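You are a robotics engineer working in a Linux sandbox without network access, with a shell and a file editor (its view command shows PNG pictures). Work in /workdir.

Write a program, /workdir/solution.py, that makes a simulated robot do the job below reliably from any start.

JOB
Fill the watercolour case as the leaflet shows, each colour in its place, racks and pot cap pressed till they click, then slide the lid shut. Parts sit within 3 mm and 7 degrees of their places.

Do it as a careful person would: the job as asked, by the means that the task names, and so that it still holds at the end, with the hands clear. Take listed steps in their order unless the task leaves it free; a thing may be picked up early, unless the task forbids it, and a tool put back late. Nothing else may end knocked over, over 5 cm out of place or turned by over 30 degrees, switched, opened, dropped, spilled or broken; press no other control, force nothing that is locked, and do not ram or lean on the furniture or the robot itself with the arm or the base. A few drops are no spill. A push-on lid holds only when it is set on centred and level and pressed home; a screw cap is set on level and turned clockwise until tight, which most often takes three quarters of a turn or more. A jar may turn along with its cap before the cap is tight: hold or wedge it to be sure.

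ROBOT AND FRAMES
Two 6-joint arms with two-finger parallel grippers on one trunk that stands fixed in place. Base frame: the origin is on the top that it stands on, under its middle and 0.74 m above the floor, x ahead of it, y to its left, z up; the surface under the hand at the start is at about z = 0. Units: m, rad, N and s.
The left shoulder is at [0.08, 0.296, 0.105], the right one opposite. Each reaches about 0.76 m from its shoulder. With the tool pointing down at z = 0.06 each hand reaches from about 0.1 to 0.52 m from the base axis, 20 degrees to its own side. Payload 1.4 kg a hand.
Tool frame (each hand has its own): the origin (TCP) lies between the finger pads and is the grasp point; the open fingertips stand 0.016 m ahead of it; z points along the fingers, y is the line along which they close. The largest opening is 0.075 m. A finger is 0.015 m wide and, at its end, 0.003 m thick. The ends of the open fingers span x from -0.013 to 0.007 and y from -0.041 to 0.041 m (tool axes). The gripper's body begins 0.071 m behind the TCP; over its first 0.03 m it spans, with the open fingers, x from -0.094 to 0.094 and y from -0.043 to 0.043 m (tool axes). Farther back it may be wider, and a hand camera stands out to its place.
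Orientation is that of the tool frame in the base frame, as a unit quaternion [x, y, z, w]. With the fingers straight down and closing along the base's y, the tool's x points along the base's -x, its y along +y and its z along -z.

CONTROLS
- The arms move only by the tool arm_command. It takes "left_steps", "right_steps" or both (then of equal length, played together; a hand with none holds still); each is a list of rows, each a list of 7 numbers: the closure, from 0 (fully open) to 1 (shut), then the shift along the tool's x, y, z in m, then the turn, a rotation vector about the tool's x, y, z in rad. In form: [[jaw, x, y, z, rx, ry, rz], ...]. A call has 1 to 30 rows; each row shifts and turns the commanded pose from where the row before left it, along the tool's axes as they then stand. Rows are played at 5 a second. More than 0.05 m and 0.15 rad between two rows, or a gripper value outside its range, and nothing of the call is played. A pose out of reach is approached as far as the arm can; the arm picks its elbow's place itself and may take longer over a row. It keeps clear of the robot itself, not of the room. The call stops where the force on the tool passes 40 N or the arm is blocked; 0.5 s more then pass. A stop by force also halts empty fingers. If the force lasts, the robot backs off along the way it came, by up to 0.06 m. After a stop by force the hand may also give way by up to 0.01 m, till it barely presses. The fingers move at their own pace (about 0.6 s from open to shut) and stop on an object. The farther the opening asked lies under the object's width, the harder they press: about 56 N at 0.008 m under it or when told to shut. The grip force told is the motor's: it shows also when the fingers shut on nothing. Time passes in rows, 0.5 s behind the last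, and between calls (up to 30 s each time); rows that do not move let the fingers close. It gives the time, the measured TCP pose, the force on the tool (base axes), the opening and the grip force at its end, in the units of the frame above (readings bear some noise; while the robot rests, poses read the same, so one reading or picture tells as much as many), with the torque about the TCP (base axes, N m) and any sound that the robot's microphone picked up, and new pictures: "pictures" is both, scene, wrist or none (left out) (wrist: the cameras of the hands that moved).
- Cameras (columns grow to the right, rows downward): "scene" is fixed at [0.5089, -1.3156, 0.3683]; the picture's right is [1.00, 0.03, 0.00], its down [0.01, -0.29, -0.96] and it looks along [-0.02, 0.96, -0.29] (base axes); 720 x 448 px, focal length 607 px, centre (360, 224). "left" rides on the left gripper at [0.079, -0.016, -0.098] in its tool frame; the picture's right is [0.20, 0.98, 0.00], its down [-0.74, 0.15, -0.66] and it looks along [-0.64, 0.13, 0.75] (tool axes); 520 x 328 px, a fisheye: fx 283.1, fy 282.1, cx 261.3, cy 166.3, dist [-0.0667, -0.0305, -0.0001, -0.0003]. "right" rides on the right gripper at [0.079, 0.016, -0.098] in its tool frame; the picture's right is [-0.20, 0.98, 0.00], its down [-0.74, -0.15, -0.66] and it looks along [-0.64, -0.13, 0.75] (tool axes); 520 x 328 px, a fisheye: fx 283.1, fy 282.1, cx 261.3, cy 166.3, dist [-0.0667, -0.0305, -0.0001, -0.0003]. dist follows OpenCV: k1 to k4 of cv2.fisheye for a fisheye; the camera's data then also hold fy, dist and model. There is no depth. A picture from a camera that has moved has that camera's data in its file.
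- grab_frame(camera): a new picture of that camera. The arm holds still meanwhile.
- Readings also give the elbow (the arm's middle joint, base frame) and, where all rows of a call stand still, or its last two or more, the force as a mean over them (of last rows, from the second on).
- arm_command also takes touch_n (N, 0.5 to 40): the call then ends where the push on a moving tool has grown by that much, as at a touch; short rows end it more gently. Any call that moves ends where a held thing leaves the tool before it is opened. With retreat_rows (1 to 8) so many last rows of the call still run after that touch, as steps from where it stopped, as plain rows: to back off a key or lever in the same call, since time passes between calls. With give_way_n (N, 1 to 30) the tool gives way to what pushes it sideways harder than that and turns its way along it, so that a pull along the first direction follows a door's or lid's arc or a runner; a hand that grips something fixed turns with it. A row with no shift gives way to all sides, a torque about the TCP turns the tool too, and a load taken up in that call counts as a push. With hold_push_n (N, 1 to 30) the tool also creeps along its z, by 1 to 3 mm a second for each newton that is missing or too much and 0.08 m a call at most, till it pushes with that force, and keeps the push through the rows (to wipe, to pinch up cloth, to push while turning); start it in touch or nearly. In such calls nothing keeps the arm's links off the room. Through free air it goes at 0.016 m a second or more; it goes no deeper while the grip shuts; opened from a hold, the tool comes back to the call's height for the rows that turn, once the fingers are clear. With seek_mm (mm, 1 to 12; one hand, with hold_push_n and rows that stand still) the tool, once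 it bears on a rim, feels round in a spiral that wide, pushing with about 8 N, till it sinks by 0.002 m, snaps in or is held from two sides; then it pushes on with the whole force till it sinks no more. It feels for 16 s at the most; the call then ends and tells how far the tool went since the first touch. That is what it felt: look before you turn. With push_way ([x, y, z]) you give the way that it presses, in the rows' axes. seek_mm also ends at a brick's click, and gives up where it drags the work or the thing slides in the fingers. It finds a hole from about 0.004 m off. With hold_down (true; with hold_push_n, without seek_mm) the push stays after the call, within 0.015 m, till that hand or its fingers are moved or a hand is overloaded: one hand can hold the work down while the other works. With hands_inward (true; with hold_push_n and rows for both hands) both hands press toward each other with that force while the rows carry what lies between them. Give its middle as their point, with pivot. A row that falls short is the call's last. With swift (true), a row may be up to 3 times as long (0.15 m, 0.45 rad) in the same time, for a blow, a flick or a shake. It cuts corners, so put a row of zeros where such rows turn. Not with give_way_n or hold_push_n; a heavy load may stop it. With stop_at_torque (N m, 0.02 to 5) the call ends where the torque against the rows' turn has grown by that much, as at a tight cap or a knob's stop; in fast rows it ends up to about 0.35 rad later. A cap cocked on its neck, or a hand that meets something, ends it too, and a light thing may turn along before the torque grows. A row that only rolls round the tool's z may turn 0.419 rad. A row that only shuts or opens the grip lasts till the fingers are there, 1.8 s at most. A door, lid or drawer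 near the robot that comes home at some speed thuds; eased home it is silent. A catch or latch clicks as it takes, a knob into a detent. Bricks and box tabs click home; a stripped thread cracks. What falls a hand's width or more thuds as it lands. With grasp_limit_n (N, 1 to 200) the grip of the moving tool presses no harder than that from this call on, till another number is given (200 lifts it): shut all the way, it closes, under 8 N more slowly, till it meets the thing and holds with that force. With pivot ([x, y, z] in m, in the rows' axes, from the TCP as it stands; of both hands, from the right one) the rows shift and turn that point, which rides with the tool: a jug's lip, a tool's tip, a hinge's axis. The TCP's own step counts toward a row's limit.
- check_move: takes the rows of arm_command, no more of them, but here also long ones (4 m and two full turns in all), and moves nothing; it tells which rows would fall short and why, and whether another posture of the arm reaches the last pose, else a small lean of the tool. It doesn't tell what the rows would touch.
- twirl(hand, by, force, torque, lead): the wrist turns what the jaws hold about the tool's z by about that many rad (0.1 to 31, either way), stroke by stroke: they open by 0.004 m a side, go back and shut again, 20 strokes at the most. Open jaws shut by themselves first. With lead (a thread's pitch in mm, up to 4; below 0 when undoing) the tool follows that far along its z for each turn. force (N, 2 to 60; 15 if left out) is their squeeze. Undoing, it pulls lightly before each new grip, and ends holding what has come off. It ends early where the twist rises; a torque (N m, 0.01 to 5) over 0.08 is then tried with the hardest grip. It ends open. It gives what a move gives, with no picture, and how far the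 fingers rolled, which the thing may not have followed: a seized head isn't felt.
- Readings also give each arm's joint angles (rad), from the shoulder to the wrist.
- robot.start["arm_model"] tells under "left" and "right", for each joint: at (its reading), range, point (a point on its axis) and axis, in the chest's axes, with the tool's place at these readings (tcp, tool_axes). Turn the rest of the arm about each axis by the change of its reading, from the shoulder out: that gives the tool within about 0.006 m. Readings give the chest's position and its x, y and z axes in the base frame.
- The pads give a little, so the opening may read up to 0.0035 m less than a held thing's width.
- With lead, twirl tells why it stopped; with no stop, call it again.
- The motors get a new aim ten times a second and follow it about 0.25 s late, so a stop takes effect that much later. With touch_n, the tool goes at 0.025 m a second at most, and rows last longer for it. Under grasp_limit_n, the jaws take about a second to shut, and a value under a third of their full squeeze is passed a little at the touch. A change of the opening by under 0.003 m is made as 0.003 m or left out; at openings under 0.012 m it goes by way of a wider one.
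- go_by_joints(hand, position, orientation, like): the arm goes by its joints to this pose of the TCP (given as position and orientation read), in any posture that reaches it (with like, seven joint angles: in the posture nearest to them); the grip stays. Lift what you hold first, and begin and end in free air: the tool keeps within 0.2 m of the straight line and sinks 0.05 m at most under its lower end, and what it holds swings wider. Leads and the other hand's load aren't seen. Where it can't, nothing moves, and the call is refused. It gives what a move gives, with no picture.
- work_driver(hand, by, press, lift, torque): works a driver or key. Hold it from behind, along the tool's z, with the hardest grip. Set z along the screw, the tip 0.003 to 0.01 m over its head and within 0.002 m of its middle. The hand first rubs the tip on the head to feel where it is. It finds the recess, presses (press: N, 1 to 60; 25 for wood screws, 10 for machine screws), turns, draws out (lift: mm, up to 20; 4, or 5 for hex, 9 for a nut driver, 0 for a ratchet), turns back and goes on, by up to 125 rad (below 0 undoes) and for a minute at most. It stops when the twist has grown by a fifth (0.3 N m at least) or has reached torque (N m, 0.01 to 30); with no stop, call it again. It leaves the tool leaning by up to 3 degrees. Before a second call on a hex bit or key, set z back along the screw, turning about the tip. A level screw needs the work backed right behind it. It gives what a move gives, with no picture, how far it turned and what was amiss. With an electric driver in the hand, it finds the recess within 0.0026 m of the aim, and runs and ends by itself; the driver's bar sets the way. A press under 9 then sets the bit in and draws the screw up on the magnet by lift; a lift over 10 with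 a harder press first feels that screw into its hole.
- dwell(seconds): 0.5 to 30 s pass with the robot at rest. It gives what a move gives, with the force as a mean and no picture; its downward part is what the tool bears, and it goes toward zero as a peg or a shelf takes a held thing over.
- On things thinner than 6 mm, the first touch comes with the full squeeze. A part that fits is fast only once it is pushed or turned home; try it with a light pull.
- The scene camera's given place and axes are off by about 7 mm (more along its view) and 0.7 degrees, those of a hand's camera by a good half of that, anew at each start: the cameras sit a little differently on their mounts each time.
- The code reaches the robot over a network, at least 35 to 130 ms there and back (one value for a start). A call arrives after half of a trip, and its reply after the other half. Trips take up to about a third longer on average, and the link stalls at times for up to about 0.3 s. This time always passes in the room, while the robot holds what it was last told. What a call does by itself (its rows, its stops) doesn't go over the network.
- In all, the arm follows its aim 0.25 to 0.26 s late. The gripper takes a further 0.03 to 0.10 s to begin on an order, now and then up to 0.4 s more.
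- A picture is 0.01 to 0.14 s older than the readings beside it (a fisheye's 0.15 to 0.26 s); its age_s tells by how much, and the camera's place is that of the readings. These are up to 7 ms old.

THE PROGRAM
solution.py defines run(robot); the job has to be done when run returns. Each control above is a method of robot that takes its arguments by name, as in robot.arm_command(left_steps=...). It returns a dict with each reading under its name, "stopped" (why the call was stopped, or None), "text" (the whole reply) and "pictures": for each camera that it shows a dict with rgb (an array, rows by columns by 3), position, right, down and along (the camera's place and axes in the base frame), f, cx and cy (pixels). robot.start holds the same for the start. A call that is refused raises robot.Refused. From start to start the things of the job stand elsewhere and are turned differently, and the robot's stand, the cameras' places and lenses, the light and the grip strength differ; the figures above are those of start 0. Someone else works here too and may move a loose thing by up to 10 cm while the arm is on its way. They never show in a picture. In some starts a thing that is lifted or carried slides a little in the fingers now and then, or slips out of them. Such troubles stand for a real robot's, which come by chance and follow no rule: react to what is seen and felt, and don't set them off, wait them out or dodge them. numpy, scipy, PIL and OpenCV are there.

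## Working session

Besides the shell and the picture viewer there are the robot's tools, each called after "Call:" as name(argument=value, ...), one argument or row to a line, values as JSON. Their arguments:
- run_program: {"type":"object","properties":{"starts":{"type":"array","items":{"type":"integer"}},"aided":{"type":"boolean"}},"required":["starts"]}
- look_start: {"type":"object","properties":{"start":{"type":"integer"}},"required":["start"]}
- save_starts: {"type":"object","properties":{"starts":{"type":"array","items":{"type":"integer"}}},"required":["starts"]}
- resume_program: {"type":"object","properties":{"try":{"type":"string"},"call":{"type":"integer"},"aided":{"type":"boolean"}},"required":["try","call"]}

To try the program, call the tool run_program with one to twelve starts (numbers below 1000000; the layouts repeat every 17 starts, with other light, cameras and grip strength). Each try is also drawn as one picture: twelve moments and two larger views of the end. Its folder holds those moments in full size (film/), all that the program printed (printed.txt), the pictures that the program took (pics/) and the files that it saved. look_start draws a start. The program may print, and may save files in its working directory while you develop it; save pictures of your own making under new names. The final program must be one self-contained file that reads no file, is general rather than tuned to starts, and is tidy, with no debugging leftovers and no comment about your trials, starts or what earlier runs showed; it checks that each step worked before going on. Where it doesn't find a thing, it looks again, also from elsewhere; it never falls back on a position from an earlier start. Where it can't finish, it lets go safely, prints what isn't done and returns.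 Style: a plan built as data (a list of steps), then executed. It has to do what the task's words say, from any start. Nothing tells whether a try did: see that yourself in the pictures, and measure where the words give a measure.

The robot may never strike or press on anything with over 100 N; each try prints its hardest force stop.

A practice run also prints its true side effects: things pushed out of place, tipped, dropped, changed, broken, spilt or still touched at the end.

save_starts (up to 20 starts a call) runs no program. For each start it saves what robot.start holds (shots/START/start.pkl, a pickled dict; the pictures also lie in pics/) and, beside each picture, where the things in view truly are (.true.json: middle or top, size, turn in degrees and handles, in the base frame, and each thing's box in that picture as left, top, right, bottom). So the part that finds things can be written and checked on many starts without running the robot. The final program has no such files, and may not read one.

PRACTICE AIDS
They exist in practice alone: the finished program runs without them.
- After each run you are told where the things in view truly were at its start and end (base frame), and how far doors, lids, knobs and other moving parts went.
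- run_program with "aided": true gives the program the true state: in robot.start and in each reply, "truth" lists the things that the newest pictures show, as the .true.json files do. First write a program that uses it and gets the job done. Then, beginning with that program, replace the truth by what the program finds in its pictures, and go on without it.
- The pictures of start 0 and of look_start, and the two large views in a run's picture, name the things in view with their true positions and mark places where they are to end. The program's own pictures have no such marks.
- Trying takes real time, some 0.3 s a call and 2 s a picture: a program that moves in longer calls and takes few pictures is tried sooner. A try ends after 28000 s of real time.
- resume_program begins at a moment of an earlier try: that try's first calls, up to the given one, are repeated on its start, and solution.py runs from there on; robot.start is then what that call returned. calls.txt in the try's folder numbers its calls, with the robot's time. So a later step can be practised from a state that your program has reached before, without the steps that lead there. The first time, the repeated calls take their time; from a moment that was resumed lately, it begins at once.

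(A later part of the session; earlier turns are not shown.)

```bash
cd /workdir && cat src/a_geometry.py
```

```text
"""Fill the watercolour case as its leaflet shows and slide the lid shut.

The hand cameras do the measuring: wire models of the case and its parts are fitted to the edges
in their pictures, which also calibrates the soft arms. The job is the list PLAN at the end.
Poses are 4 x 4 matrices in the base frame; a part's origin is the middle of its underside.
"""
from dataclasses import dataclass, field

import cv2
import numpy as np
from scipy.optimize import least_squares
from scipy.spatial.transform import Rotation

MM = 0.001
DEG = np.pi / 180
UP = np.array([0.0, 0.0, 1.0])


class Trouble(Exception):
    """A step did not work out."""


# ---------------------------------------------------------------- poses

def pose(at=(0, 0, 0), turn=None):
    T = np.eye(4)
    T[:3, 3] = at
    if turn is not None:
        T[:3, :3] = turn
    return T


def shift(x=0.0, y=0.0, z=0.0):
    return pose((x, y, z))


def rot(vector):
    return pose(turn=cv2.Rodrigues(np.asarray(vector, float))[0])


def rot_x(angle):
    return rot((angle, 0, 0))


def rot_y(angle):
    return rot((0, angle, 0))


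def rot_z(angle):
    return rot((0, 0, angle))


def flat(x, y, yaw, z=0.0):
    return shift(x, y, z) @ rot_z(yaw)


def inv(T):
    return pose(-T[:3, :3].T @ T[:3, 3], T[:3, :3].T)


def apply(T, points):
    return np.asarray(points) @ T[:3, :3].T + T[:3, 3]


def rotvec(T):
    return Rotation.from_matrix(T[:3, :3]).as_rotvec()


def nudge(T, step):
    """T shifted by step[:3] and turned about its own origin by step[3:], in base axes."""
    return pose(T[:3, 3] + step[:3], rot(step[3:])[:3, :3] @ T[:3, :3])


def between(A, B):
    """The nudge that takes A to B."""
    return np.r_[B[:3, 3] - A[:3, 3], rotvec(B @ inv(A))]


def yaw_of(T):
    return np.arctan2(T[1, 0], T[0, 0])


def tilt_of(T):
    return np.arccos(np.clip(T[2, 2], -1, 1))


def wrap(angle, period=2 * np.pi):
    return (angle + period / 2) % period - period / 2


def norm(v):
    return np.linalg.norm(v, axis=-1)


def unit(v):
    return v / (norm(v)[..., None] + 1e-12)


def box_distance(points, low, high):
    """Signed distance of points from an axis-aligned box."""
    d = np.maximum(np.asarray(low) - points, points - np.asarray(high))
    return norm(np.maximum(d, 0)) + np.minimum(d.max(-1), 0)


DOWN = rot_y(np.pi)


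# ---------------------------------------------------------------- arm kinematics
# Joints: base yaw, shoulder, elbow, wrist pitch, wrist yaw, roll; the same signs for both arms.

SHOULDER, UPPER_ARM, FOREARM, WRIST = 0.02, 0.264, (0.245, 0.06), 0.074
TOOL = np.array([0.044, 0.0, 0.1662])
JOINT_LOW = np.array([-2.58, -1.53, 0.25, -1.535, -1.53, -2.055])
JOINT_HIGH = np.array([2.58, 2.05, 3.05, 1.535, 1.53, 2.055])


def links(root, q):
    """Frames of the shoulder, elbow, wrist pitch joint, wrist centre and tool."""
    shoulder = pose(root) @ rot_z(q[0]) @ shift(SHOULDER) @ rot_y(q[1])
    elbow = shoulder @ shift(z=UPPER_ARM) @ rot_y(q[2] - np.pi / 2)
    pitch = elbow @ shift(FOREARM[0], 0, FOREARM[1]) @ rot_y(q[3] - np.pi / 2)
    centre = pitch @ shift(z=-WRIST) @ rot_x(q[4])
    return shoulder, elbow, pitch, centre, centre @ rot_z(q[5]) @ DOWN @ pose(TOOL)


def forward(root, q):
    return links(root, q)[-1]


def inverse(root, T):
    """Joint angles for a tool pose, or None where it is too far away."""
    centre = apply(T, -TOOL) - root
    yaw = np.arctan2(centre[1], centre[0])
    M = rot_z(-yaw) @ T @ DOWN
    pitch = np.arctan2(M[0, 2], M[2, 2])
    r = np.hypot(centre[0], centre[1]) - SHOULDER + WRIST * np.sin(pitch)
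    z = centre[2] + WRIST * np.cos(pitch)
    fore = np.hypot(*FOREARM)
    cosine = (r * r + z * z - UPPER_ARM ** 2 - fore ** 2) / (2 * UPPER_ARM * fore)
    if abs(cosine) > 1:
        return None
    bend = np.arccos(cosine)
    shoulder = np.arctan2(r, z) - np.arctan2(fore * np.sin(bend), UPPER_ARM + fore * cosine)
    elbow = bend + np.arctan2(FOREARM[1], FOREARM[0])
    return np.array([yaw, shoulder, elbow, pitch - shoulder - elbow + np.pi,
                     -np.arcsin(np.clip(M[1, 2], -1, 1)), np.arctan2(M[1, 0], M[1, 1])])


def jacobian(root, q):
    T = forward(root, q)
    return np.array([between(T, forward(root, q + 1e-5 * e)) / 1e-5 for e in np.eye(6)]).T


# The hand as balls (x, y, z, radius) in the tool frame; a finger's y counts from its pad.
FINGER_BALLS = MM * np.array([
    [4.5, 1.3, 14, 2], [-3, 1.3, 14, 2], [4.5, 2, 6, 2.5], [-8, 2, 6, 2.5], [4, 2.5, -2, 3],
    [-11, 2.5, -2, 3], [3, 3.5, -11, 4], [-14, 3.5, -11, 4], [2, 5.5, -21, 6], [-18, 5.5, -21, 6],
    [0, 8, -32, 8], [-22, 8, -32, 8], [-3, 11, -45, 11], [-27, 11, -45, 11],
    [-3, 12, -60, 12], [-45, 11, -50, 11], [-65, 12, -61, 12], [-83, 12, -66, 11]])
BODY_BALLS = MM * np.array(
    [[x, y, -80, 12] for x in (0, -28, -56, -83) for y in (-33, 0, 33)]
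    + [[-44, 0, z, 36] for z in (-112, -140, -170)] + [[x, 0, -108, 10] for x in (5, 30, 55)])
CAMERA_BALL = MM * np.array([87, 0, -107, 21])


def hand_balls(side, gap):
    camera = CAMERA_BALL + (0, -0.018 * side, 0, 0)
    return np.vstack([(FINGER_BALLS + (0, gap / 2, 0, 0)) * (1, s, 1, 1) for s in (1, -1)]
                     + [BODY_BALLS, camera])


def placed(T, balls):
    return np.c_[apply(T, balls[:, :3]), balls[:, 3]]


def arm_balls(root, q):
    """Balls round the upper arm (first seven), forearm and wrist, and the tool pose."""
    shoulder, elbow, pitch, _, tool = links(root, q)
    upper = np.array([[0, 0, z, 0.04] for z in np.linspace(0, UPPER_ARM, 7)])
    fore = np.array([[x, 0, FOREARM[1], 0.038] for x in np.linspace(0.03, FOREARM[0], 6)])
    motor = np.array([[0.035, 0, -WRIST, 0.038], [0.072, 0, -WRIST, 0.04]])
    return np.vstack([placed(shoulder, upper), placed(elbow, fore), placed(pitch, motor)]), tool


def mast_balls():
    lean = np.array([-0.31, 0, 0.95])
    return np.array([[0, 0, 0.015, 0.052], [0, 0, 0.06, 0.045]]
                    + [[*(0.07 * UP + s * lean), 0.026] for s in np.arange(0.03, 0.75, 0.035)])


def pillar_balls(root):
    return np.array([[root[0], root[1], z, 0.038] for z in (0.015, 0.045)])
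```

```bash
cd /workdir && cat src/b_vision.py src/c_scene.py
```

```text
# ---------------------------------------------------------------- pictures

class View:
    """A picture, its lens, the camera's pose T and the pixels that show nothing of use."""

    def __init__(self, picture):
        self.rgb = np.asarray(picture["rgb"])
        self.focal = np.array([picture["f"], picture.get("fy", picture["f"])])
        self.centre = np.array([picture["cx"], picture["cy"]])
        self.dist = picture.get("dist")
        axes = np.array([picture["right"], picture["down"], picture["along"]]).T
        self.T = pose(picture["position"], Rotation.from_matrix(axes).as_matrix())
        rows, columns = np.indices(self.rgb.shape[:2])
        self.off_lens = np.zeros(self.rgb.shape[:2], bool)
        if self.dist is not None:
            self.off_lens = np.hypot(columns - self.centre[0], rows - self.centre[1]) > 0.88 * self.focal[0]
        self.blocked = self.off_lens.copy()
        self.gain = np.ones(3, np.float32)
        self._tone = None

    @property
    def eye(self):
        return self.T[:3, 3]

    @property
    def tone(self):
        """The white-balanced picture on a square-root scale, on which grain is about even."""
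        if self._tone is None:
            smooth = cv2.GaussianBlur(self.rgb.astype(np.float32), (0, 0), 0.6)
            self._tone = np.sqrt(smooth * self.gain + 4)
        return self._tone

    def balance(self, gain):
        self.gain, self._tone = np.float32(gain), None

    def project(self, points):
        local = (points - self.T[:3, 3]) @ self.T[:3, :3]
        if self.dist is None:
            return local[..., :2] / np.maximum(local[..., 2:], 1e-3) * self.focal + self.centre
        radius = np.hypot(local[..., 0], local[..., 1]) + 1e-12
        angle = np.arctan2(radius, local[..., 2])
        bent = np.minimum(angle, 1.2) ** 2
        bent = angle * np.polyval([*self.dist[::-1], 1], bent)
        return local[..., :2] * (bent / radius)[..., None] * self.focal + self.centre

    def sees(self, pixels, blocked=None):
        blocked = self.blocked if blocked is None else blocked
        u, v = np.round(pixels[..., 0]).astype(int), np.round(pixels[..., 1]).astype(int)
        height, width = blocked.shape
        inside = (u > 1) & (u < width - 2) & (v > 1) & (v < height - 2)
        return inside & ~blocked[np.clip(v, 0, height - 1), np.clip(u, 0, width - 1)]

    def cover(self, hulls, margin=2):
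        """The pixels covered by convex bodies, each given by its corners."""
        mask = np.zeros(self.blocked.shape, np.uint8)
        for corners in hulls:
            points = (corners[:, None] + np.linspace(0, 1, 5)[:, None, None, None]
                      * (corners[None] - corners[:, None])).reshape(-1, 3)
            points = points[unit(points - self.eye) @ self.T[:3, 2] > 0.2]
            if len(points) > 2:
                cv2.fillConvexPoly(mask, cv2.convexHull(np.int32(self.project(points) + 0.5)), 1)
        return cv2.dilate(mask, np.ones((2 * margin + 1,) * 2, np.uint8)) > 0

    def cover_balls(self, balls):
        mask = np.zeros(self.blocked.shape, np.uint8)
        rays = balls[:, :3] - self.eye
        for ball, ray, pixel in zip(balls, rays, self.project(balls[:, :3])):
            if unit(ray) @ self.T[:3, 2] > 0.3:
                radius = int(1.25 * self.focal[0] * ball[3] / norm(ray)) + 3
                cv2.circle(mask, (int(pixel[0]), int(pixel[1])), radius, 1, -1)
        return mask > 0


def sample(image, pixels, how=cv2.INTER_LINEAR):
    grid = np.float32(pixels if pixels.ndim == 3 else pixels[None])
    values = cv2.remap(image, grid[..., 0], grid[..., 1], how, borderMode=cv2.BORDER_REPLICATE)
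    return values if pixels.ndim == 3 else values[0]


def ramp(value, low, high):
    return np.clip((value - low) / (high - low), 0, 1)


def warmth(tone):
    """Log of red over blue: above zero on wood, below it on the boards."""
    return 2 * np.log(tone[..., 0] / tone[..., 2])


def likeness(tone, colour):
    """From 0 to 1, how much pixels look like a colour, lit or in shadow."""
    ratio = 2 * np.log(tone / colour)
    light = ratio.mean(-1, keepdims=True)
    spread = 0.12 + 0.35 * np.std(2 * np.log(colour))
    return np.exp(-((ratio - light) ** 2).mean(-1) / (2 * spread ** 2) - light[..., 0] ** 2 / (2 * 0.55 ** 2))


# ---------------------------------------------------------------- wire models
# A wire is an array of rows (point, tangent, look). Seen from outside, the face that an edge
# bounds lies to the left of its tangent, and the look tells how that face shows against the rest.

ANY, BRIGHT, DARK, LINE, PAINTED, WARM, COOL = range(7)


def edge(a, b, look=ANY, step=4.0):
    """Samples along a straight edge given in mm."""
    a, b = np.array(a, float), np.array(b, float)
    count = max(2, int(round(norm(b - a) / step)))
    along = (np.arange(count)[:, None] + 0.5) / count
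    return np.c_[MM * (a + along * (b - a)), np.tile(unit(b - a), (count, 1)), np.full(count, look)]


def loop(corners, look, step=4.0):
    return np.vstack([edge(a, b, look, step) for a, b in zip(corners, np.roll(corners, -1, 0))])


def rectangle(half_x, half_y, z, x=0.0, y=0.0):
    return np.array([[x + i * half_x, y + j * half_y, z] for i, j in ((1, -1), (1, 1), (-1, 1), (-1, -1))])


def ring(radius, z, look, x=0.0, y=0.0, count=32):
    c, s = np.cos(np.arange(count) * 2 * np.pi / count), np.sin(np.arange(count) * 2 * np.pi / count)
    return np.c_[MM * (x + radius * c), MM * (y + radius * s), np.full(count, MM * z), -s, c, 0 * c, np.full(count, look)]


def facing(wire, eye):
    """Which samples of a level, anticlockwise outline lie on sides that the eye sees."""
    return (np.cross(wire[:, 3:6], UP) * (eye - wire[:, :3])).sum(1) > 0


def silhouette(half_x, half_y, low, high, eye, look, step):
    """The level edges that outline an upright box: low on the near sides, high on the far ones."""
    wire = loop(rectangle(half_x, half_y, high), look, step)
    wire[facing(wire, eye), 2] = MM * low
    return wire


def behind(points, eye, boxes):
    """Which points are hidden from the eye by any of the boxes (low, high; mm)."""
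    way = eye - points
    way[np.abs(way) < 1e-9] = 1e-9
    hidden = np.zeros(len(points), bool)
    for low, high in boxes:
        a, b = (MM * (np.array(low) + 0.2) - points) / way, (MM * (np.array(high) - 0.2) - points) / way
        hidden |= np.minimum(np.maximum(a, b).min(1), 1) > np.maximum(np.minimum(a, b).max(1), 0)
    return hidden


def box_corners(low, high):
    return np.array([[x, y, z] for x in (low[0], high[0]) for y in (low[1], high[1]) for z in (low[2], high[2])])


# The case in mm: x runs to its open end, y to the row of warm colours.
CASE_LENGTH, CASE_WIDTH, CASE_HEIGHT = 128, 75, 51
INNER_LENGTH, INNER_WIDTH, SILL, FLOOR, DECK, DECK_EDGE = 120, 65, 41.6, 13, 18.4, 44
POT_SEAT, WELL_SEATS = (83, 27.8), ((64, -30.1), (102, -30.1))
RACK_SEATS = ((-41.7, 26), (-41.7, -26))
CASE_WALLS = [((-CASE_LENGTH, INNER_WIDTH, 0), (CASE_LENGTH, CASE_WIDTH, CASE_HEIGHT)),
              ((-CASE_LENGTH, -CASE_WIDTH, 0), (CASE_LENGTH, -INNER_WIDTH, CASE_HEIGHT)),
              ((-CASE_LENGTH, -CASE_WIDTH, 0), (-INNER_LENGTH, CASE_WIDTH, CASE_HEIGHT)),
              ((INNER_LENGTH, -CASE_WIDTH, 0), (CASE_LENGTH, CASE_WIDTH, SILL)),
              ((-CASE_LENGTH, -CASE_WIDTH, 0), (CASE_LENGTH, CASE_WIDTH, FLOOR)),
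              ((DECK_EDGE, -CASE_WIDTH, 0), (CASE_LENGTH, CASE_WIDTH, DECK))]
BOARD_SIZE, BOARD_HEIGHT = (155, 132.5), 6
LEAFLET_WIDTH, LEAFLET_TOP = 212.5, (143, 266)


def case_outline(eye, up=UP):
    wire = silhouette(CASE_LENGTH, CASE_WIDTH, 0, CASE_HEIGHT, eye, WARM, 5)
    sill = (wire[:, 0] > MM * (CASE_LENGTH - 0.1)) & (np.abs(wire[:, 1]) < MM * INNER_WIDTH) & (wire[:, 2] > 0)
    wire[sill, 2] = MM * SILL
    return wire[~behind(wire[:, :3], eye, CASE_WALLS)]


def case_edges():
    a, b, top, x, y = CASE_LENGTH, CASE_WIDTH, CASE_HEIGHT, INNER_LENGTH, INNER_WIDTH
    lines = [((a, b, top), (-a, b, top)), ((-a, b, top), (-a, -b, top)), ((-a, -b, top), (a, -b, top)),
             ((a, -y, SILL), (a, y, SILL)), ((a, y, top), (-x, y, top)), ((-x, y, top), (-x, -y, top)),
             ((-x, -y, top), (a, -y, top)), ((x, -y, SILL), (x, y, SILL))]
    floor = [((DECK_EDGE, y, FLOOR), (-x, y, FLOOR)), ((-x, y, FLOOR), (-x, -y, FLOOR)),
             ((-x, -y, FLOOR), (DECK_EDGE, -y, FLOOR)), ((DECK_EDGE, -y, DECK), (x, -y, DECK)),
             ((x, -y, DECK), (x, y, DECK)), ((x, y, DECK), (DECK_EDGE, y, DECK))]
    return np.vstack([edge(*line) for line in lines] + [edge(*line, BRIGHT) for line in floor]
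                     + [loop(rectangle(a, b, 0), DARK, 6)])


CASE_EDGES = case_edges()


def case_wire(eye, up=UP):
    seats = [ring(19.5, DECK, DARK, *POT_SEAT)] + [ring(16.5, DECK, DARK, *seat) for seat in WELL_SEATS]
    wire = np.vstack([CASE_EDGES] + seats)
    return wire[~behind(wire[:, :3], eye, CASE_WALLS)]


def board_outline(eye, up=UP):
    return silhouette(*BOARD_SIZE, 0, BOARD_HEIGHT, eye, COOL, 6)


def board_wire(eye, up=UP):
    wire = silhouette(*BOARD_SIZE, 0, BOARD_HEIGHT, eye, DARK, 5)
    wire[wire[:, 2] > 0, 6] = ANY
    return wire


def leaflet_corners():
    (back, top), half = LEAFLET_TOP, LEAFLET_WIDTH
    return np.array([[0, half, 0], [0, -half, 0], [back, -half, top], [back, half, top]], float)


def leaflet_wire(eye, up=UP):
    return loop(leaflet_corners(), BRIGHT, 8)


PAN_BODY, PAINT = (10, 15, 11.5), (9.3, 14.3, 14)


def pan_wire(eye, up=UP):
    """The paint's outline and the edges of the white body, whichever way up the pan lies."""
    wires = []
    if eye[2] > MM * PAINT[2] + 0.15 * norm(eye):
        wires.append(loop(rectangle(*PAINT), PAINTED, 2.2))
    half = np.array(PAN_BODY) / (1, 1, 2)
    middle = half * UP
    shown = {(axis, sign): sign * (eye[axis] / MM - middle[axis]) > half[axis] + 0.06 * norm(eye) / MM
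             for axis in range(3) for sign in (1, -1)}
    for (axis, sign), visible in shown.items():
        if not visible or (axis, sign) == (2, 1):
            continue
        normal, u = sign * np.eye(3)[axis], np.eye(3)[(axis + 1) % 3]
        for out in (u, np.cross(normal, u), -u, -np.cross(normal, u)):
            other = (int(np.argmax(np.abs(out))), int(round(out.sum())))
            along, spot = np.cross(normal, out) * half, middle + (normal + out) * half
            if normal @ up > 0.7:
                wires.append(edge(spot - along, spot + along, BRIGHT, 2.2))
            elif not shown[other] and other != (2, 1):
                wires.append(edge(spot - along, spot + along, ANY, 3))
    return np.vstack(wires)


RACK, CELL, CELL_PITCH, CELL_FLOOR = (61.5, 18.5, 10), (10.6, 15.6), 24, 2


def rack_top():
    cells = [loop(rectangle(*CELL, RACK[2], CELL_PITCH * i)[::-1], BRIGHT, 3.5) for i in range(-2, 3)]
    return np.vstack([loop(rectangle(*RACK), BRIGHT, 3)] + cells)


RACK_TOP = rack_top()


def rack_wire(eye, up=UP):
    return RACK_TOP


WELL, POT, CAP = (16, 13.3, 17), (19, 18, 24), (20.7, 10)


def round_side(radius, height, eye):
    """The near half of a cylinder's foot and its two upright outlines."""
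    foot = ring(radius, 0, ANY)
    wires = [foot[facing(foot, eye)]]
    if norm(eye[:2]) > 2.5 * MM * radius:
        for sign in (1, -1):
            angle = np.arctan2(eye[1], eye[0]) + sign * np.arccos(MM * radius / norm(eye[:2]))
            x, y = radius * np.cos(angle), radius * np.sin(angle)
            wires.append(edge((x, y, 0), (x, y, height), ANY, 3.5))
    return np.vstack(wires)


def well_wire(eye, up=UP):
    inner = ring(WELL[1], WELL[2], BRIGHT) * (1, 1, 1, -1, -1, -1, 1)
    return np.vstack([ring(WELL[0], WELL[2], BRIGHT), inner, round_side(WELL[0], WELL[2], eye)])


def pot_wire(eye, up=UP):
    return np.vstack([ring((POT[0] + POT[1]) / 2, POT[2], LINE, count=56), round_side(POT[0], POT[2], eye)])


def cap_wire(eye, up=UP):
    return np.vstack([ring(*CAP, PAINTED, count=48), round_side(*CAP, eye)])


BRUSH_RADIUS, BRUSH_BUTT, BRUSH_NECK, BRUSH_FERRULE, BRUSH_TIP = 4.5, -78.5, 42, 62, 78.5


def brush_wire(eye, up=UP):
    """The outline of the handle and ferrule; the origin lies on the axis, x runs to the tip."""
    side = BRUSH_RADIUS * unit(np.cross(eye, (1, 0, 0)))
    top = BRUSH_RADIUS * unit(eye * (0, 1, 1))
    butt, neck, end = (np.array([x, 0, 0]) for x in (BRUSH_BUTT + BRUSH_RADIUS, BRUSH_NECK, BRUSH_FERRULE))
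    away = BRUSH_RADIUS * unit(np.cross(eye - MM * butt, side))
    return np.vstack([edge(butt - side, neck - side, PAINTED), edge(neck + side, butt + side, PAINTED),
                      edge(neck + top - 0.5 * side, neck + top + 0.5 * side, PAINTED, 0.7),
                      edge(butt + away + 0.25 * side, butt + away - 0.25 * side, PAINTED, 0.6),
                      edge(neck - side, end - side), edge(end + side, neck + side)])


LID, LID_LINE, HANDLE = (123.5, 68.5, 3), (116, 60), (22, 6, 21)


def lid_wire(eye, up=UP):
    return np.vstack([loop(rectangle(*LID_LINE, LID[2]), LINE, 4), loop(rectangle(*HANDLE), ANY, 2)])


# A finger's outline in mm from its pad: down the outer front edge, then up the back of the pad.
FINGER_OUTLINE = np.array([[7, 22.5, -47], [7, 6.5, -10], [7, 2.5, 16], [-5.5, 0, 16], [-13, 0, 0], [-40, 0, -35]])


def finger_wire(gap):
    wires = []
    for sign in (1, -1):
        points = (FINGER_OUTLINE + (0, gap / MM / 2, 0)) * (1, sign, 1)
        for i in (0, 1, 3, 4):
            wires.append(edge(*points[i:i + 2][::sign], DARK, 2))
    return np.vstack(wires)


def finger_hulls(gap):
    tip = [[7, 0, 16], [7, 2.5, 16], [-5.5, 0, 16], [-5.5, 2.5, 16]]
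    knee = [[7, 0, -10], [7, 6.5, -10], [-20, 0, -10], [-20, 6.5, -10]]
    root = [[7, 0, -70], [7, 24, -70], [7, 23, -47], [-65, 0, -65], [-65, 20, -65]]
    hulls = [(np.array(piece) + (0, gap / MM / 2, 0)) * (1, sign, 1)
             for piece in (tip + knee, knee + root) for sign in (1, -1)]
    return [MM * hull for hull in hulls + [box_corners((-90, -62, -85), (7, 62, -61))]]


# ---------------------------------------------------------------- fitting a wire to a picture

@dataclass
class Fit:
    T: np.ndarray
    score: float        # share of the visible samples that lie on an edge
    count: int          # visible samples
    info: np.ndarray    # what the picture alone tells about a nudge of T


def edge_strength(view, pixels, normals, looks, reach, blocked, paint):
    """Edges of the right look across each sample: their offsets in pixels and strengths, 0 to 1."""
    coarse = max(1.0, reach / 8)
    steps = np.arange(-reach - 2.5 * coarse, reach + 2.6 * coarse, 0.5 * coarse)
    line = pixels[:, None] + steps[:, None] * normals[:, None]
    along = normals[:, None, ::-1] * (1.3, -1.3)
    profile = sum(sample(view.tone, line + k * along, cv2.INTER_CUBIC) for k in (-1, 0, 1)) / 3
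    profile = np.maximum(profile, 1)
    change = profile[:, 5:-3] - profile[:, 3:-5]
    grey = profile.mean(2)
    inner, outer = profile[:, 8:], profile[:, :-8]
    size, rise = norm(change) / np.sqrt(3), change.mean(2)
    strength, trust = size.copy(), np.ones_like(size)
    for look in np.unique(looks):
        rows = looks == look
        if look in (BRIGHT, DARK):
            strength[rows] = rise[rows] * (1 if look == BRIGHT else -1)
        elif look == LINE:
            ridge = grey[rows, 4:-4] - 0.5 * (grey[rows, 8:] + grey[rows, :-8])
            sides = grey[rows, 4:-4] - np.maximum(grey[rows, 8:], grey[rows, :-8])
            strength[rows], trust[rows] = ridge, ramp(sides / np.maximum(ridge, 0.01), -0.3, 0.3)
        elif look == PAINTED and paint is not None:
            like = likeness(inner[rows], paint)
            trust[rows] = like * ramp(like - likeness(outer[rows], paint), -0.2, 0.15)
        elif look in (WARM, COOL):
            mask = ramp((1 if look == WARM else -1) * warmth(profile[rows]), 0.1, 0.35)
            strength[rows] = 2 * (mask[:, 5:-3] - mask[:, 3:-5])
    free = view.sees(line, blocked)
    free = free[:, 2:-6] & free[:, 6:-2]
    before, here, after = strength[:, :-2], strength[:, 1:-1], strength[:, 2:]
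    peak = (here > before) & (here >= after) & (here > 0.06) & free[:, 1:-1]
    offsets = steps[5:-5] + 0.25 * coarse * (before - after) / np.minimum(before - 2 * here + after, -1e-9)
    here = np.maximum(here, 0)
    return np.where(peak, offsets, 0), peak * trust[:, 1:-1] * here ** 2 / (here ** 2 + 0.2 ** 2)


def fit(view, wire_of, T, spread, reaches=(8, 5, 3, 2), paint=None, blocked=None, hidden=None, start=None):
    """The pose near T at which a wire lies on the picture's edges.

    spread holds the doubt in T as six deviations or as a covariance, both for a nudge.
    """
    blocked = view.blocked if blocked is None else blocked
    prior = np.diag(1 / np.square(spread)) if np.ndim(spread) == 1 else np.linalg.inv(spread)
    now = T if start is None else start
    for reach in np.repeat(reaches, 2):
        wire = wire_of(apply(inv(now), view.eye), now[2, :3])
        points = apply(now, wire[:, :3])
        pixels = view.project(points)
        shown = view.sees(pixels, blocked)
        if hidden is not None:
            shown &= ~hidden(points, view.eye)
        if shown.sum() < 6:
            return Fit(now, 0.0, 0, np.zeros((6, 6)))
        wire, points, pixels = wire[shown], points[shown], pixels[shown]
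        slopes = np.stack([view.project(points + 1e-5 * e) - pixels for e in np.eye(3)], 2) / 1e-5
        tangents = unit(np.einsum("nij,nj->ni", slopes, wire[:, 3:6] @ now[:3, :3].T))
        normals = tangents[:, ::-1] * (1, -1)
        across = np.einsum("ni,nij->nj", normals, slopes)
        J = np.c_[across, np.cross(points - now[:3, 3], across)]
        offsets, strengths = edge_strength(view, pixels, normals, wire[:, 6], reach + 1, blocked, paint)
        step, rows, moved = np.zeros(6), np.arange(len(J)), between(T, now)
        for _ in range(5):
            misses = offsets - (J @ step)[:, None]
            weights = strengths * np.exp(-0.5 * (misses / (reach / 2.5)) ** 2)
            best = weights.argmax(1)
            weight = weights[rows, best] / (0.3 + 0.1 * reach) ** 2
            info = J.T @ (J * weight[:, None])
            step = np.linalg.solve(info + prior, J.T @ (weight * offsets[rows, best]) - prior @ moved)
        now = nudge(now, step)
    return Fit(now, float(weights[rows, best].mean()), len(J), info)


# ---------------------------------------------------------------- the bench from the scene camera

def grey_gain(rgb, usable):
    """Gains that make the commonest greyish colour of a picture, the table's, neutral."""
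    pixels = cv2.blur(rgb.astype(np.float32), (3, 3))[usable] + 4
    pixels = pixels[(pixels.min(1) > 45) & (pixels.max(1) < 235)]
    chroma = np.log(pixels[:, ::2] / pixels[:, 1:2])
    middle = np.array([-0.05, -0.03])
    for width in (0.2, 0.12, 0.06, 0.06):
        middle = np.average(chroma, 0, np.exp(-0.5 * (norm(chroma - middle) / width) ** 2) + 1e-9)
    return np.exp([-middle[0], 0, -middle[1]])


def best_place(view, image, inside, outside, xs, ys, yaws):
    """The level pose at which the image is highest on the inside points and lowest outside."""
    grid = np.array([[x, y, 0] for x in xs for y in ys])
    best = (-np.inf, None)
    for yaw in yaws:
        means = []
        for points in (inside, outside):
            pixels = view.project(grid[:, None] + apply(rot_z(yaw), points))
            means.append((sample(image, pixels) * view.sees(pixels)).mean(1))
        scores = means[0] - means[1]
        if scores.max() > best[0]:
            best = (scores.max(), flat(*grid[scores.argmax(), :2], yaw))
    return best


def quad_points(corners, spots):
    a, b, _, d = corners
    return MM * np.array([a + u * (b - a) + v * (d - a) for u, v in spots])


def search_quad(view, image, corners, xs, ys, yaws):
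    """Where a flat four-cornered thing covers the high pixels of an image."""
    marks = np.linspace(0.08, 0.92, 6)
    inside = quad_points(corners, [(u, v) for u in marks for v in marks])
    outside = quad_points(corners, [p for m in marks for e in (-0.1, 1.1) for p in ((m, e), (e, m))])
    image = cv2.GaussianBlur(np.float32(image), (0, 0), 2.5)
    _, T = best_place(view, image, inside, 1.0 * outside, xs, ys, yaws)
    near = np.linspace(-0.025, 0.025, 11)
    return best_place(view, image, inside, outside, T[0, 3] + near, T[1, 3] + near, yaw_of(T) + 4 * near)


def find_leaflet(view):
    """The leaflet's pose: the origin mid-way along its foot, x pointing to the wall."""
    grey = view.tone.mean(2)
    paper = cv2.morphologyEx(grey, cv2.MORPH_CLOSE, np.ones((15, 15), np.uint8))
    print_on_paper = ramp(paper, np.percentile(grey, 70), np.percentile(grey, 98))
    print_on_paper *= ramp(cv2.blur(paper - grey, (21, 21)), -0.6, 0.6)
    score, T = search_quad(view, print_on_paper, leaflet_corners(), np.arange(0.1, 0.9, 0.025),
                           np.arange(-0.7, 0.7, 0.025), np.arange(-84, 85, 6) * DEG)
    found = fit(view, leaflet_wire, T, [0.03, 0.03, 0.006, 0.01, 0.01, 0.1], (16, 10, 6, 3))
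    return flat(*found.T[:2, 3], yaw_of(found.T)) if score > 0.15 else None


def find_boards(view, leaflet):
    """The two blue boards, one to each side in front of the leaflet."""
    blue = ramp(-warmth(view.tone), 0.12, 0.3)
    corners = rectangle(*BOARD_SIZE, BOARD_HEIGHT)
    near = np.arange(-0.06, 0.061, 0.015)
    boards = []
    for side in (1, -1):
        guess = leaflet @ shift(-0.185, 0.3 * side)
        score, T = search_quad(view, blue, corners, guess[0, 3] + near, guess[1, 3] + near, [yaw_of(leaflet)])
        boards.append(T if score > 0.55 else guess)
    return boards
```

```bash
cd /workdir && ls shots/0 shots/0/pics && python3 mp.py pics/a.png 0.9 3 shots/0/pics/*scene.png shots/2/pics/*scene.png shots/4/pics/*scene.png shots/8/pics/*scene.png shots/13/pics/*scene.png shots/14/pics/*scene.png; cat base.py; cat lst.py; python3 lst.py 0 13
```

```text
shots/0:
pics
start.pkl

shots/0/pics:
000_left.json
000_left.png
000_left.true.json
000_right.json
000_right.png
000_right.true.json
000_scene.json
000_scene.png
000_scene.true.json
import numpy as np, cv2, pickle, time
from scipy.spatial.transform import Rotation as Rot
np.set_printoptions(precision=4, suppress=True, linewidth=160)
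def Rx(a): c,s=np.cos(a),np.sin(a); return np.array([[1,0,0],[0,c,-s],[0,s,c]])
def Ry(a): c,s=np.cos(a),np.sin(a); return np.array([[c,0,s],[0,1,0],[-s,0,c]])
def Rz(a): c,s=np.cos(a),np.sin(a); return np.array([[c,-s,0],[s,c,0],[0,0,1]])
DOWN=np.diag([-1.,1,-1])
BASE={'left':np.array([0.06,0.3,0.105]),'right':np.array([0.06,-0.3,0.105])}
TOOL=np.array([0.044,0,0.1662]); L1=0.264; L2=np.hypot(0.245,0.06); A2=np.arctan2(0.06,0.245)
LO=np.array([-2.58,-1.535,0.245,-1.535,-1.535,-2.059]);HI=np.array([2.58,2.059,3.054,1.535,1.535,2.059])
def jint(h,j):
    s=1 if h=='left' else -1
    return np.array([-s*j[0],j[1],j[3],j[4],s*(j[5]-np.pi/2),s*j[6]])
def fk(h,q):
    a=q[1]+q[2]-np.pi/2; p=a+q[3]-np.pi/2
    Z=Rz(q[0]);R=Z@Ry(p)@Rx(q[4])@Rz(q[5])@DOWN
    W=np.array([0.02,0,0])+Ry(q[1])@[0,0,L1]+Ry(a)@[0.245,0,0.06]+Ry(p)@[0,0,-0.074]
    return BASE[h]+Z@W+R@TOOL,R
def ik(h,P,R):
    W=P-R@TOOL-BASE[h]; y=np.arctan2(W[1],W[0]); M=Rz(-y)@R@DOWN
    b=-np.arcsin(M[1,2]);p=np.arctan2(M[0,2],M[2,2]);c=np.arctan2(M[1,0],M[1,1])
    r=np.hypot(W[0],W[1])-0.02+0.074*np.sin(p); z=W[2]+0.074*np.cos(p)
    k=(r*r+z*z-L1*L1-L2*L2)/(2*L1*L2)
    if abs(k)>1.02: return None
    k=min(k,1)
    e=np.arccos(k); j1=np.arctan2(r,z)-np.arctan2(L2*np.sin(e),L1+L2*np.cos(e)); j3=e+A2
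    return np.array([y,j1,j3,p-j1-j3+np.pi,b,c])
def ok(q): return q is not None and (q>LO).all() and (q<HI).all()
def pose(r,h): return np.array(r[h+'_position']), Rot.from_quat(r[h+'_orientation']).as_matrix()
class A:
    def __init__(s,robot,h):
        s.r=robot;s.h=h;s.last=robot.start;s.jaw=0;s.log=[]
        s.cq=s.q()
    def q(s): return jint(s.h,s.last[s.h+'_joint angles'])
    quiet=True
    def rec(s,r,tag):
        s.last=r
        s.log.append(dict(tag=tag,cq=s.cq.copy(),q=s.q(),r={k:v for k,v in r.items() if k!='pictures'}))
        if not s.quiet or r["stopped"]: print(tag,'cmd-q mrad',np.round((s.cq-s.q())*1000),'mm',np.round((fk(s.h,s.cq)[0]-pose(r,s.h)[0])*1000,1),r['stopped'],r[s.h+'_contact_force'],r['clock'],r['text'].split('clock')[0][:200])
    def path(s,qs,tag='',**k):
        rows=[];p0,R0=fk(s.h,s.cq)
        for q in qs:
            p,R=fk(s.h,q);rows.append([float(x) for x in (s.jaw,*(R0.T@(p-p0)),*Rot.from_matrix(R0.T@R).as_rotvec())]);p0,R0=p,R
        s.cq=np.array(qs[-1])
        for i in range(0,len(rows),30):
            r=s.r.arm_command(**{s.h+'_steps':rows[i:i+30]},**k)
        s.rec(r,tag);return r
    def goq(s,q,tag='',still=0,**k):
        n=1
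        while 1:
            qs=[s.cq+(q-s.cq)*i/n for i in range(n+1)];F=[fk(s.h,x) for x in qs]
            if all(np.linalg.norm(a[0]-b[0])<0.04 and Rot.from_matrix(a[1].T@b[1]).magnitude()<0.13 for a,b in zip(F,F[1:])):break
            n+=1
        return s.path(qs[1:]+[q]*still,tag,**k)
    def go(s,p,R,tag='',**k):
        q=ik(s.h,np.array(p,float),R)
        if not ok(q): print('UNREACH',p,q);return None
        return s.goq(q,tag,**k)
    def abs(s,p,R):
        s.cq=ik(s.h,np.array(p,float),R)
        s.rec(s.r.go_by_joints(hand=s.h,position=list(map(float,p)),orientation=Rot.from_matrix(R).as_quat().tolist()),'abs')
    def pic(s,cam=None):
        r=s.r.grab_frame(camera=cam or s.h)
        s.log.append(dict(tag='pic',cq=s.cq.copy(),q=s.q(),r=s.log[-1]['r'] if s.log else None,pic=r['pictures'][cam or s.h],truth=r.get('truth')))
        return r['pictures'][cam or s.h]
    def save(s): pickle.dump(s.log,open(f'log_{s.h}.pkl','wb'))
import json,glob,sys
for s in map(int,sys.argv[1:]):
    T={}
    for f in sorted(glob.glob(f'shots/{s}/pics/*.true.json')):
        for t in json.load(open(f))['things']:
            T[(t['name'],tuple(t['centre']))]=t
    print('---',s)
    out={}
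    for k in sorted(T):
        t=T[k]
        extra={a:b for a,b in t.items() if a not in('name','centre','size','yaw','tilt','foot_top_z','box')}
        out.setdefault(t['name'],[]).append('(%d %d %d y%d%s%s)'%(t['centre'][0]*1000,t['centre'][1]*1000,t['centre'][2]*1000,t['yaw'],(' t%d'%t['tilt'] if t['tilt'] else ''),extra or ''))
    print('; '.join(k+' '+''.join(v) for k,v in out.items()))
--- 0
mixing well (504 -503 15 y-45)(708 -622 15 y32); paint pan (109 -178 13 y-159)(156 -3 13 y-171)(161 -294 7 y-25)(171 -229 13 y55)(194 -61 13 y137)(206 14 13 y133)(207 -104 13 y-45)(209 -199 13 y-113)(255 76 13 y75); pan rack (308 -4 11 y-45); rinsing pot (520 -760 12 y-139); sliding lid (698 -462 25 y-45); travel brush (621 -540 18 y-45 t11); watercolour case (394 -317 26 y71)
--- 13
mixing well (99 -60 9 y167)(207 -115 15 y-117); paint pan (125 418 7 y81)(214 525 13 y110)(243 460 13 y23)(264 530 13 y117)(290 327 13 y-131)(385 415 13 y-30)(409 334 13 y169)(446 555 13 y92)(480 281 10 y-87 t90)(531 522 10 y10 t90); rinsing pot (284 -314 15 y120 t12); sliding lid (456 -224 24 y93); travel brush (307 -171 18 y-90 t11); watercolour case (206 100 26 y-155)
```

View /workdir/pics/a.png

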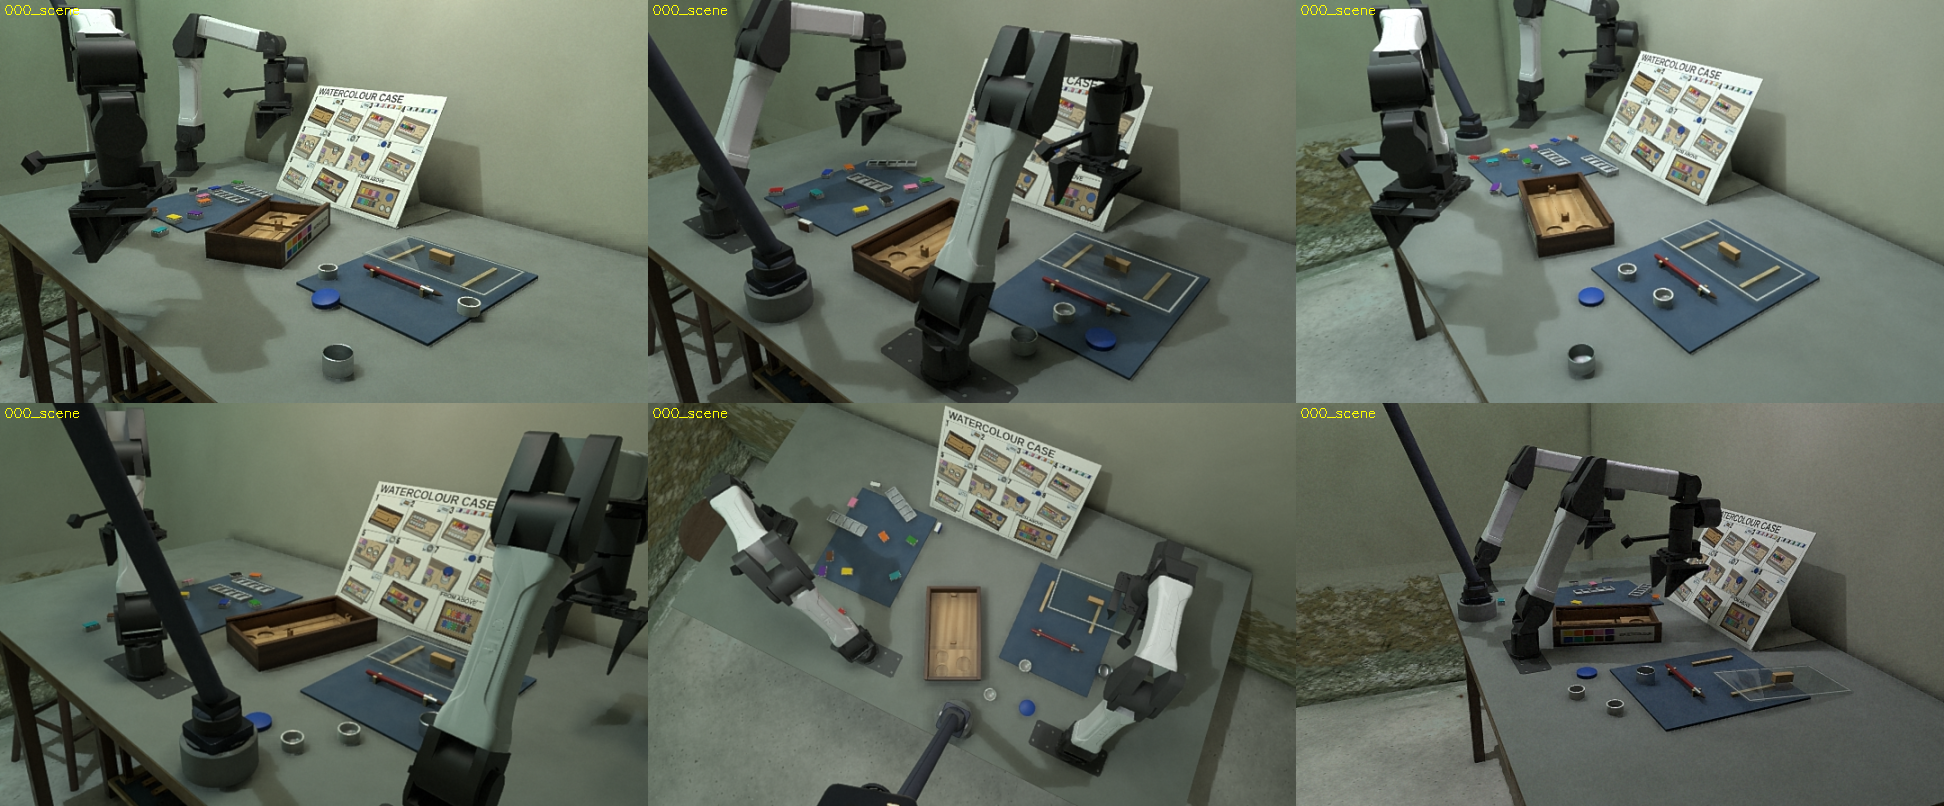

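```bash
cd /workdir && cat > t_reach.py <<'E'
import json,glob,numpy as np
for s in range(17):
    T={}
    for f in sorted(glob.glob(f'shots/{s}/pics/*.true.json')):
        for t in json.load(open(f))['things']: T[(t['name'],tuple(t['centre']))]=t
    o=[]
    for (n,c),t in sorted(T.items()):
        r=min(np.hypot(c[0]-.06,c[1]+.3),9 if s in(0,1,3,4,5,6,10,12,15,16) else np.hypot(c[0]-.06,c[1]-.3))
        if n=='paint pan' and .13<r<.45: continue
        if n=='parts board': o.append('board(%d %d y%d)'%(c[0]*1e3,c[1]*1e3,t['yaw']));continue
        o.append('%s %d'%(n.split()[-1],r*1000)+(' (%d %d y%d)'%(c[0]*1e3,c[1]*1e3,t['yaw']) if n[-4:] in('case',' lid') else ''))
    print(s,'; '.join(o))
E
python3 t_reach.py; cat shots/0/pics/000_scene.true.json | head -c 900
```

```text
0 well 488; well 723; pan 101; rack 386; pot 650; lid 658 (698 -462 y-45); brush 610; case 334 (394 -317 y71)
1 well 480; well 735; pan 82; rack 386; pot 565; lid 717 (741 -525 y136); brush 610; case 332 (386 -365 y29)
2 well 203; rack 438; pot 117; lid 363 (417 -370 y-90); brush 257; case 295 (264 -86 y-180)
3 well 557; well 632; pan 98; pan 110; pot 574; lid 747 (773 -526 y-52); brush 618; case 328 (377 -387 y80)
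4 well 541; well 630; pan 122; pan 454; pot 645; lid 676 (715 -470 y-44); brush 629; case 316 (370 -366 y-62)
5 well 488; well 690; pan 93; pan 116; pot 576; lid 658 (698 -462 y-45); brush 610; case 311 (364 -369 y24)
6 well 451; well 598; pan 82; pot 558; lid 658 (698 -462 y-45); brush 610; case 390 (450 -280 y-175)
7 well 123; well 265; pot 326; lid 458 (409 -597 y114); brush 296; case 266 (316 -227 y-113)
8 well 260; well 240; pan 454; pan 512; pan 533; pot 231; lid 424 (417 -70 y-90); brush 336; case 297 (341 202 y165)
9 well 255; well 346; pan 530; pan 463; pot 142; lid 459 (433 -31 y89); brush 336; case 296 (352 247 y31)
10 well 485; well 574; pan 80; pan 109; rack 427; pot 706; lid 742 (778 -490 y102); brush 591; case 321 (374 -371 y59)
11 well 207; pan 492; pan 450; rack 553; pot 271; lid 419 (417 -79 y93); brush 336; case 244 (297 238 y-159)
12 well 471; well 564; pan 83; pot 700; lid 672 (714 -455 y-35); brush 610; case 291 (333 -402 y131)
13 well 243; well 236; pan 462; pan 520; pot 224; lid 403 (456 -224 y93); brush 278; case 247 (206 100 y-155)
14 well 238; well 328; pan 493; rack 378; rack 515; cap 178; pot 300; lid 556 (490 -653 y179); brush 378; case 219 (273 -245 y-16)
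15 well 562; well 666; pan 80; pot 521; lid 753 (793 -474 y16); brush 610; case 367 (427 -301 y67)
16 well 580; well 731; pan 118; pan 114; pan 474; rack 396; pot 527; lid 658 (700 -457 y-46); brush 608; case 272 (316 -392 y50)
{"time_s": 0.0, "things": [{"name": "watercolour case", "centre": [0.394, -0.317, 0.026], "size": [0.256, 0.15, 0.051], "yaw": 71.0, "tilt": 0, "foot_top_z": [0.0, 0.051], "box": [227, 218, 367, 300]}, {"name": "paint pan", "centre": [0.171, -0.229, 0.013], "size": [0.02, 0.03, 0.014], "yaw": 55.0, "tilt": 0, "foot_top_z": [0.006, 0.02], "box": [184, 238, 203, 250]}, {"name": "paint pan", "centre": [0.207, -0.104, 0.013], "size": [0.02, 0.03, 0.014], "yaw": -45.0, "tilt": 0, "foot_top_z": [0.006, 0.02], "box": [218, 220, 236, 231]}, {"name": "paint pan", "centre": [0.194, -0.061, 0.013], "size": [0.02, 0.03, 0.014], "yaw": 137.0, "tilt": 0, "foot_top_z": [0.006, 0.02], "box": [217, 215, 234, 223]}, {"name": "paint pan", "centre": [0.209, -0.199, 0.013], "size": [0.02, 0.03, 0.014], "yaw": -113.0, "tilt": 0, "foot_top_z": [0.006, 0.02], "box": [208, 234, 227, 245]}, {"name": "paint pan", 
```

```bash
cd /workdir && cat > t_scene.py <<'E'
from dbg import *
ims=[]
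for s in map(int,sys.argv[1:]):
    st=pickle.load(open(f'shots/{s}/start.pkl','rb'))
    v=View(st['pictures']['scene']);v.balance(grey_gain(v.rgb,~v.blocked))
    t=time.time();L=find_leaflet(v)
    im=canvas(v)
    if L is not None:
        overlay(im,v,leaflet_wire,L)
        B=find_boards(v,L)
        for b in B: overlay(im,v,board_outline,b,col=(0,255,255))
        print(s,fmt(L),[fmt(inv(L)@b) for b in B],round(time.time()-t,2))
    cv2.putText(im,str(s),(5,25),0,1,(0,255,255),2);ims.append(im)
sheet(ims,3)
E
./build.sh; python3 t_scene.py 0 1 2 3 4 8 9 13 14
```

```text
0 (493.1 -29.4 0.0 y45.0 t0.0) ['(-185.0 300.0 0.0 y0.0 t0.0)', '(-185.0 -300.0 0.0 y0.0 t0.0)'] 0.22
1 (591.3 -154.8 0.0 y46.2 t0.0) ['(-201.4 360.5 0.0 y-5.7 t0.0)', '(-205.4 -264.2 0.0 y-0.0 t0.0)'] 0.21
2 (522.5 -60.3 0.0 y-58.7 t0.0) ['(-185.0 300.0 0.0 y-0.0 t0.0)', '(-185.0 -300.0 0.0 y-0.0 t0.0)'] 0.21
3 (547.1 -95.2 0.0 y48.0 t0.0) ['(-201.3 258.4 0.0 y-5.7 t0.0)', '(-227.4 -365.0 0.0 y0.0 t0.0)'] 0.22
4 (502.2 -57.1 0.0 y49.6 t0.0) ['(-207.6 195.4 0.0 y-4.6 t0.0)', '(-185.0 -300.0 0.0 y-0.0 t0.0)'] 0.23
8 (596.2 198.1 0.0 y-17.2 t0.0) ['(-185.0 300.0 0.0 y0.0 t0.0)', '(-185.0 -300.0 0.0 y0.0 t0.0)'] 0.24
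9 (544.0 171.2 0.0 y19.4 t0.0) ['(-185.0 300.0 0.0 y-0.0 t0.0)', '(-185.0 -300.0 0.0 y-0.0 t0.0)'] 0.22
13 (544.8 138.1 0.0 y0.9 t0.0) ['(-195.0 300.1 0.0 y-1.1 t0.0)', '(-179.9 -290.1 0.0 y2.3 t0.0)'] 0.24
14 (535.1 -279.8 0.0 y-2.2 t0.0) ['(-185.0 300.0 0.0 y-0.0 t0.0)', '(-178.5 -339.8 0.0 y-1.1 t0.0)'] 0.22
```

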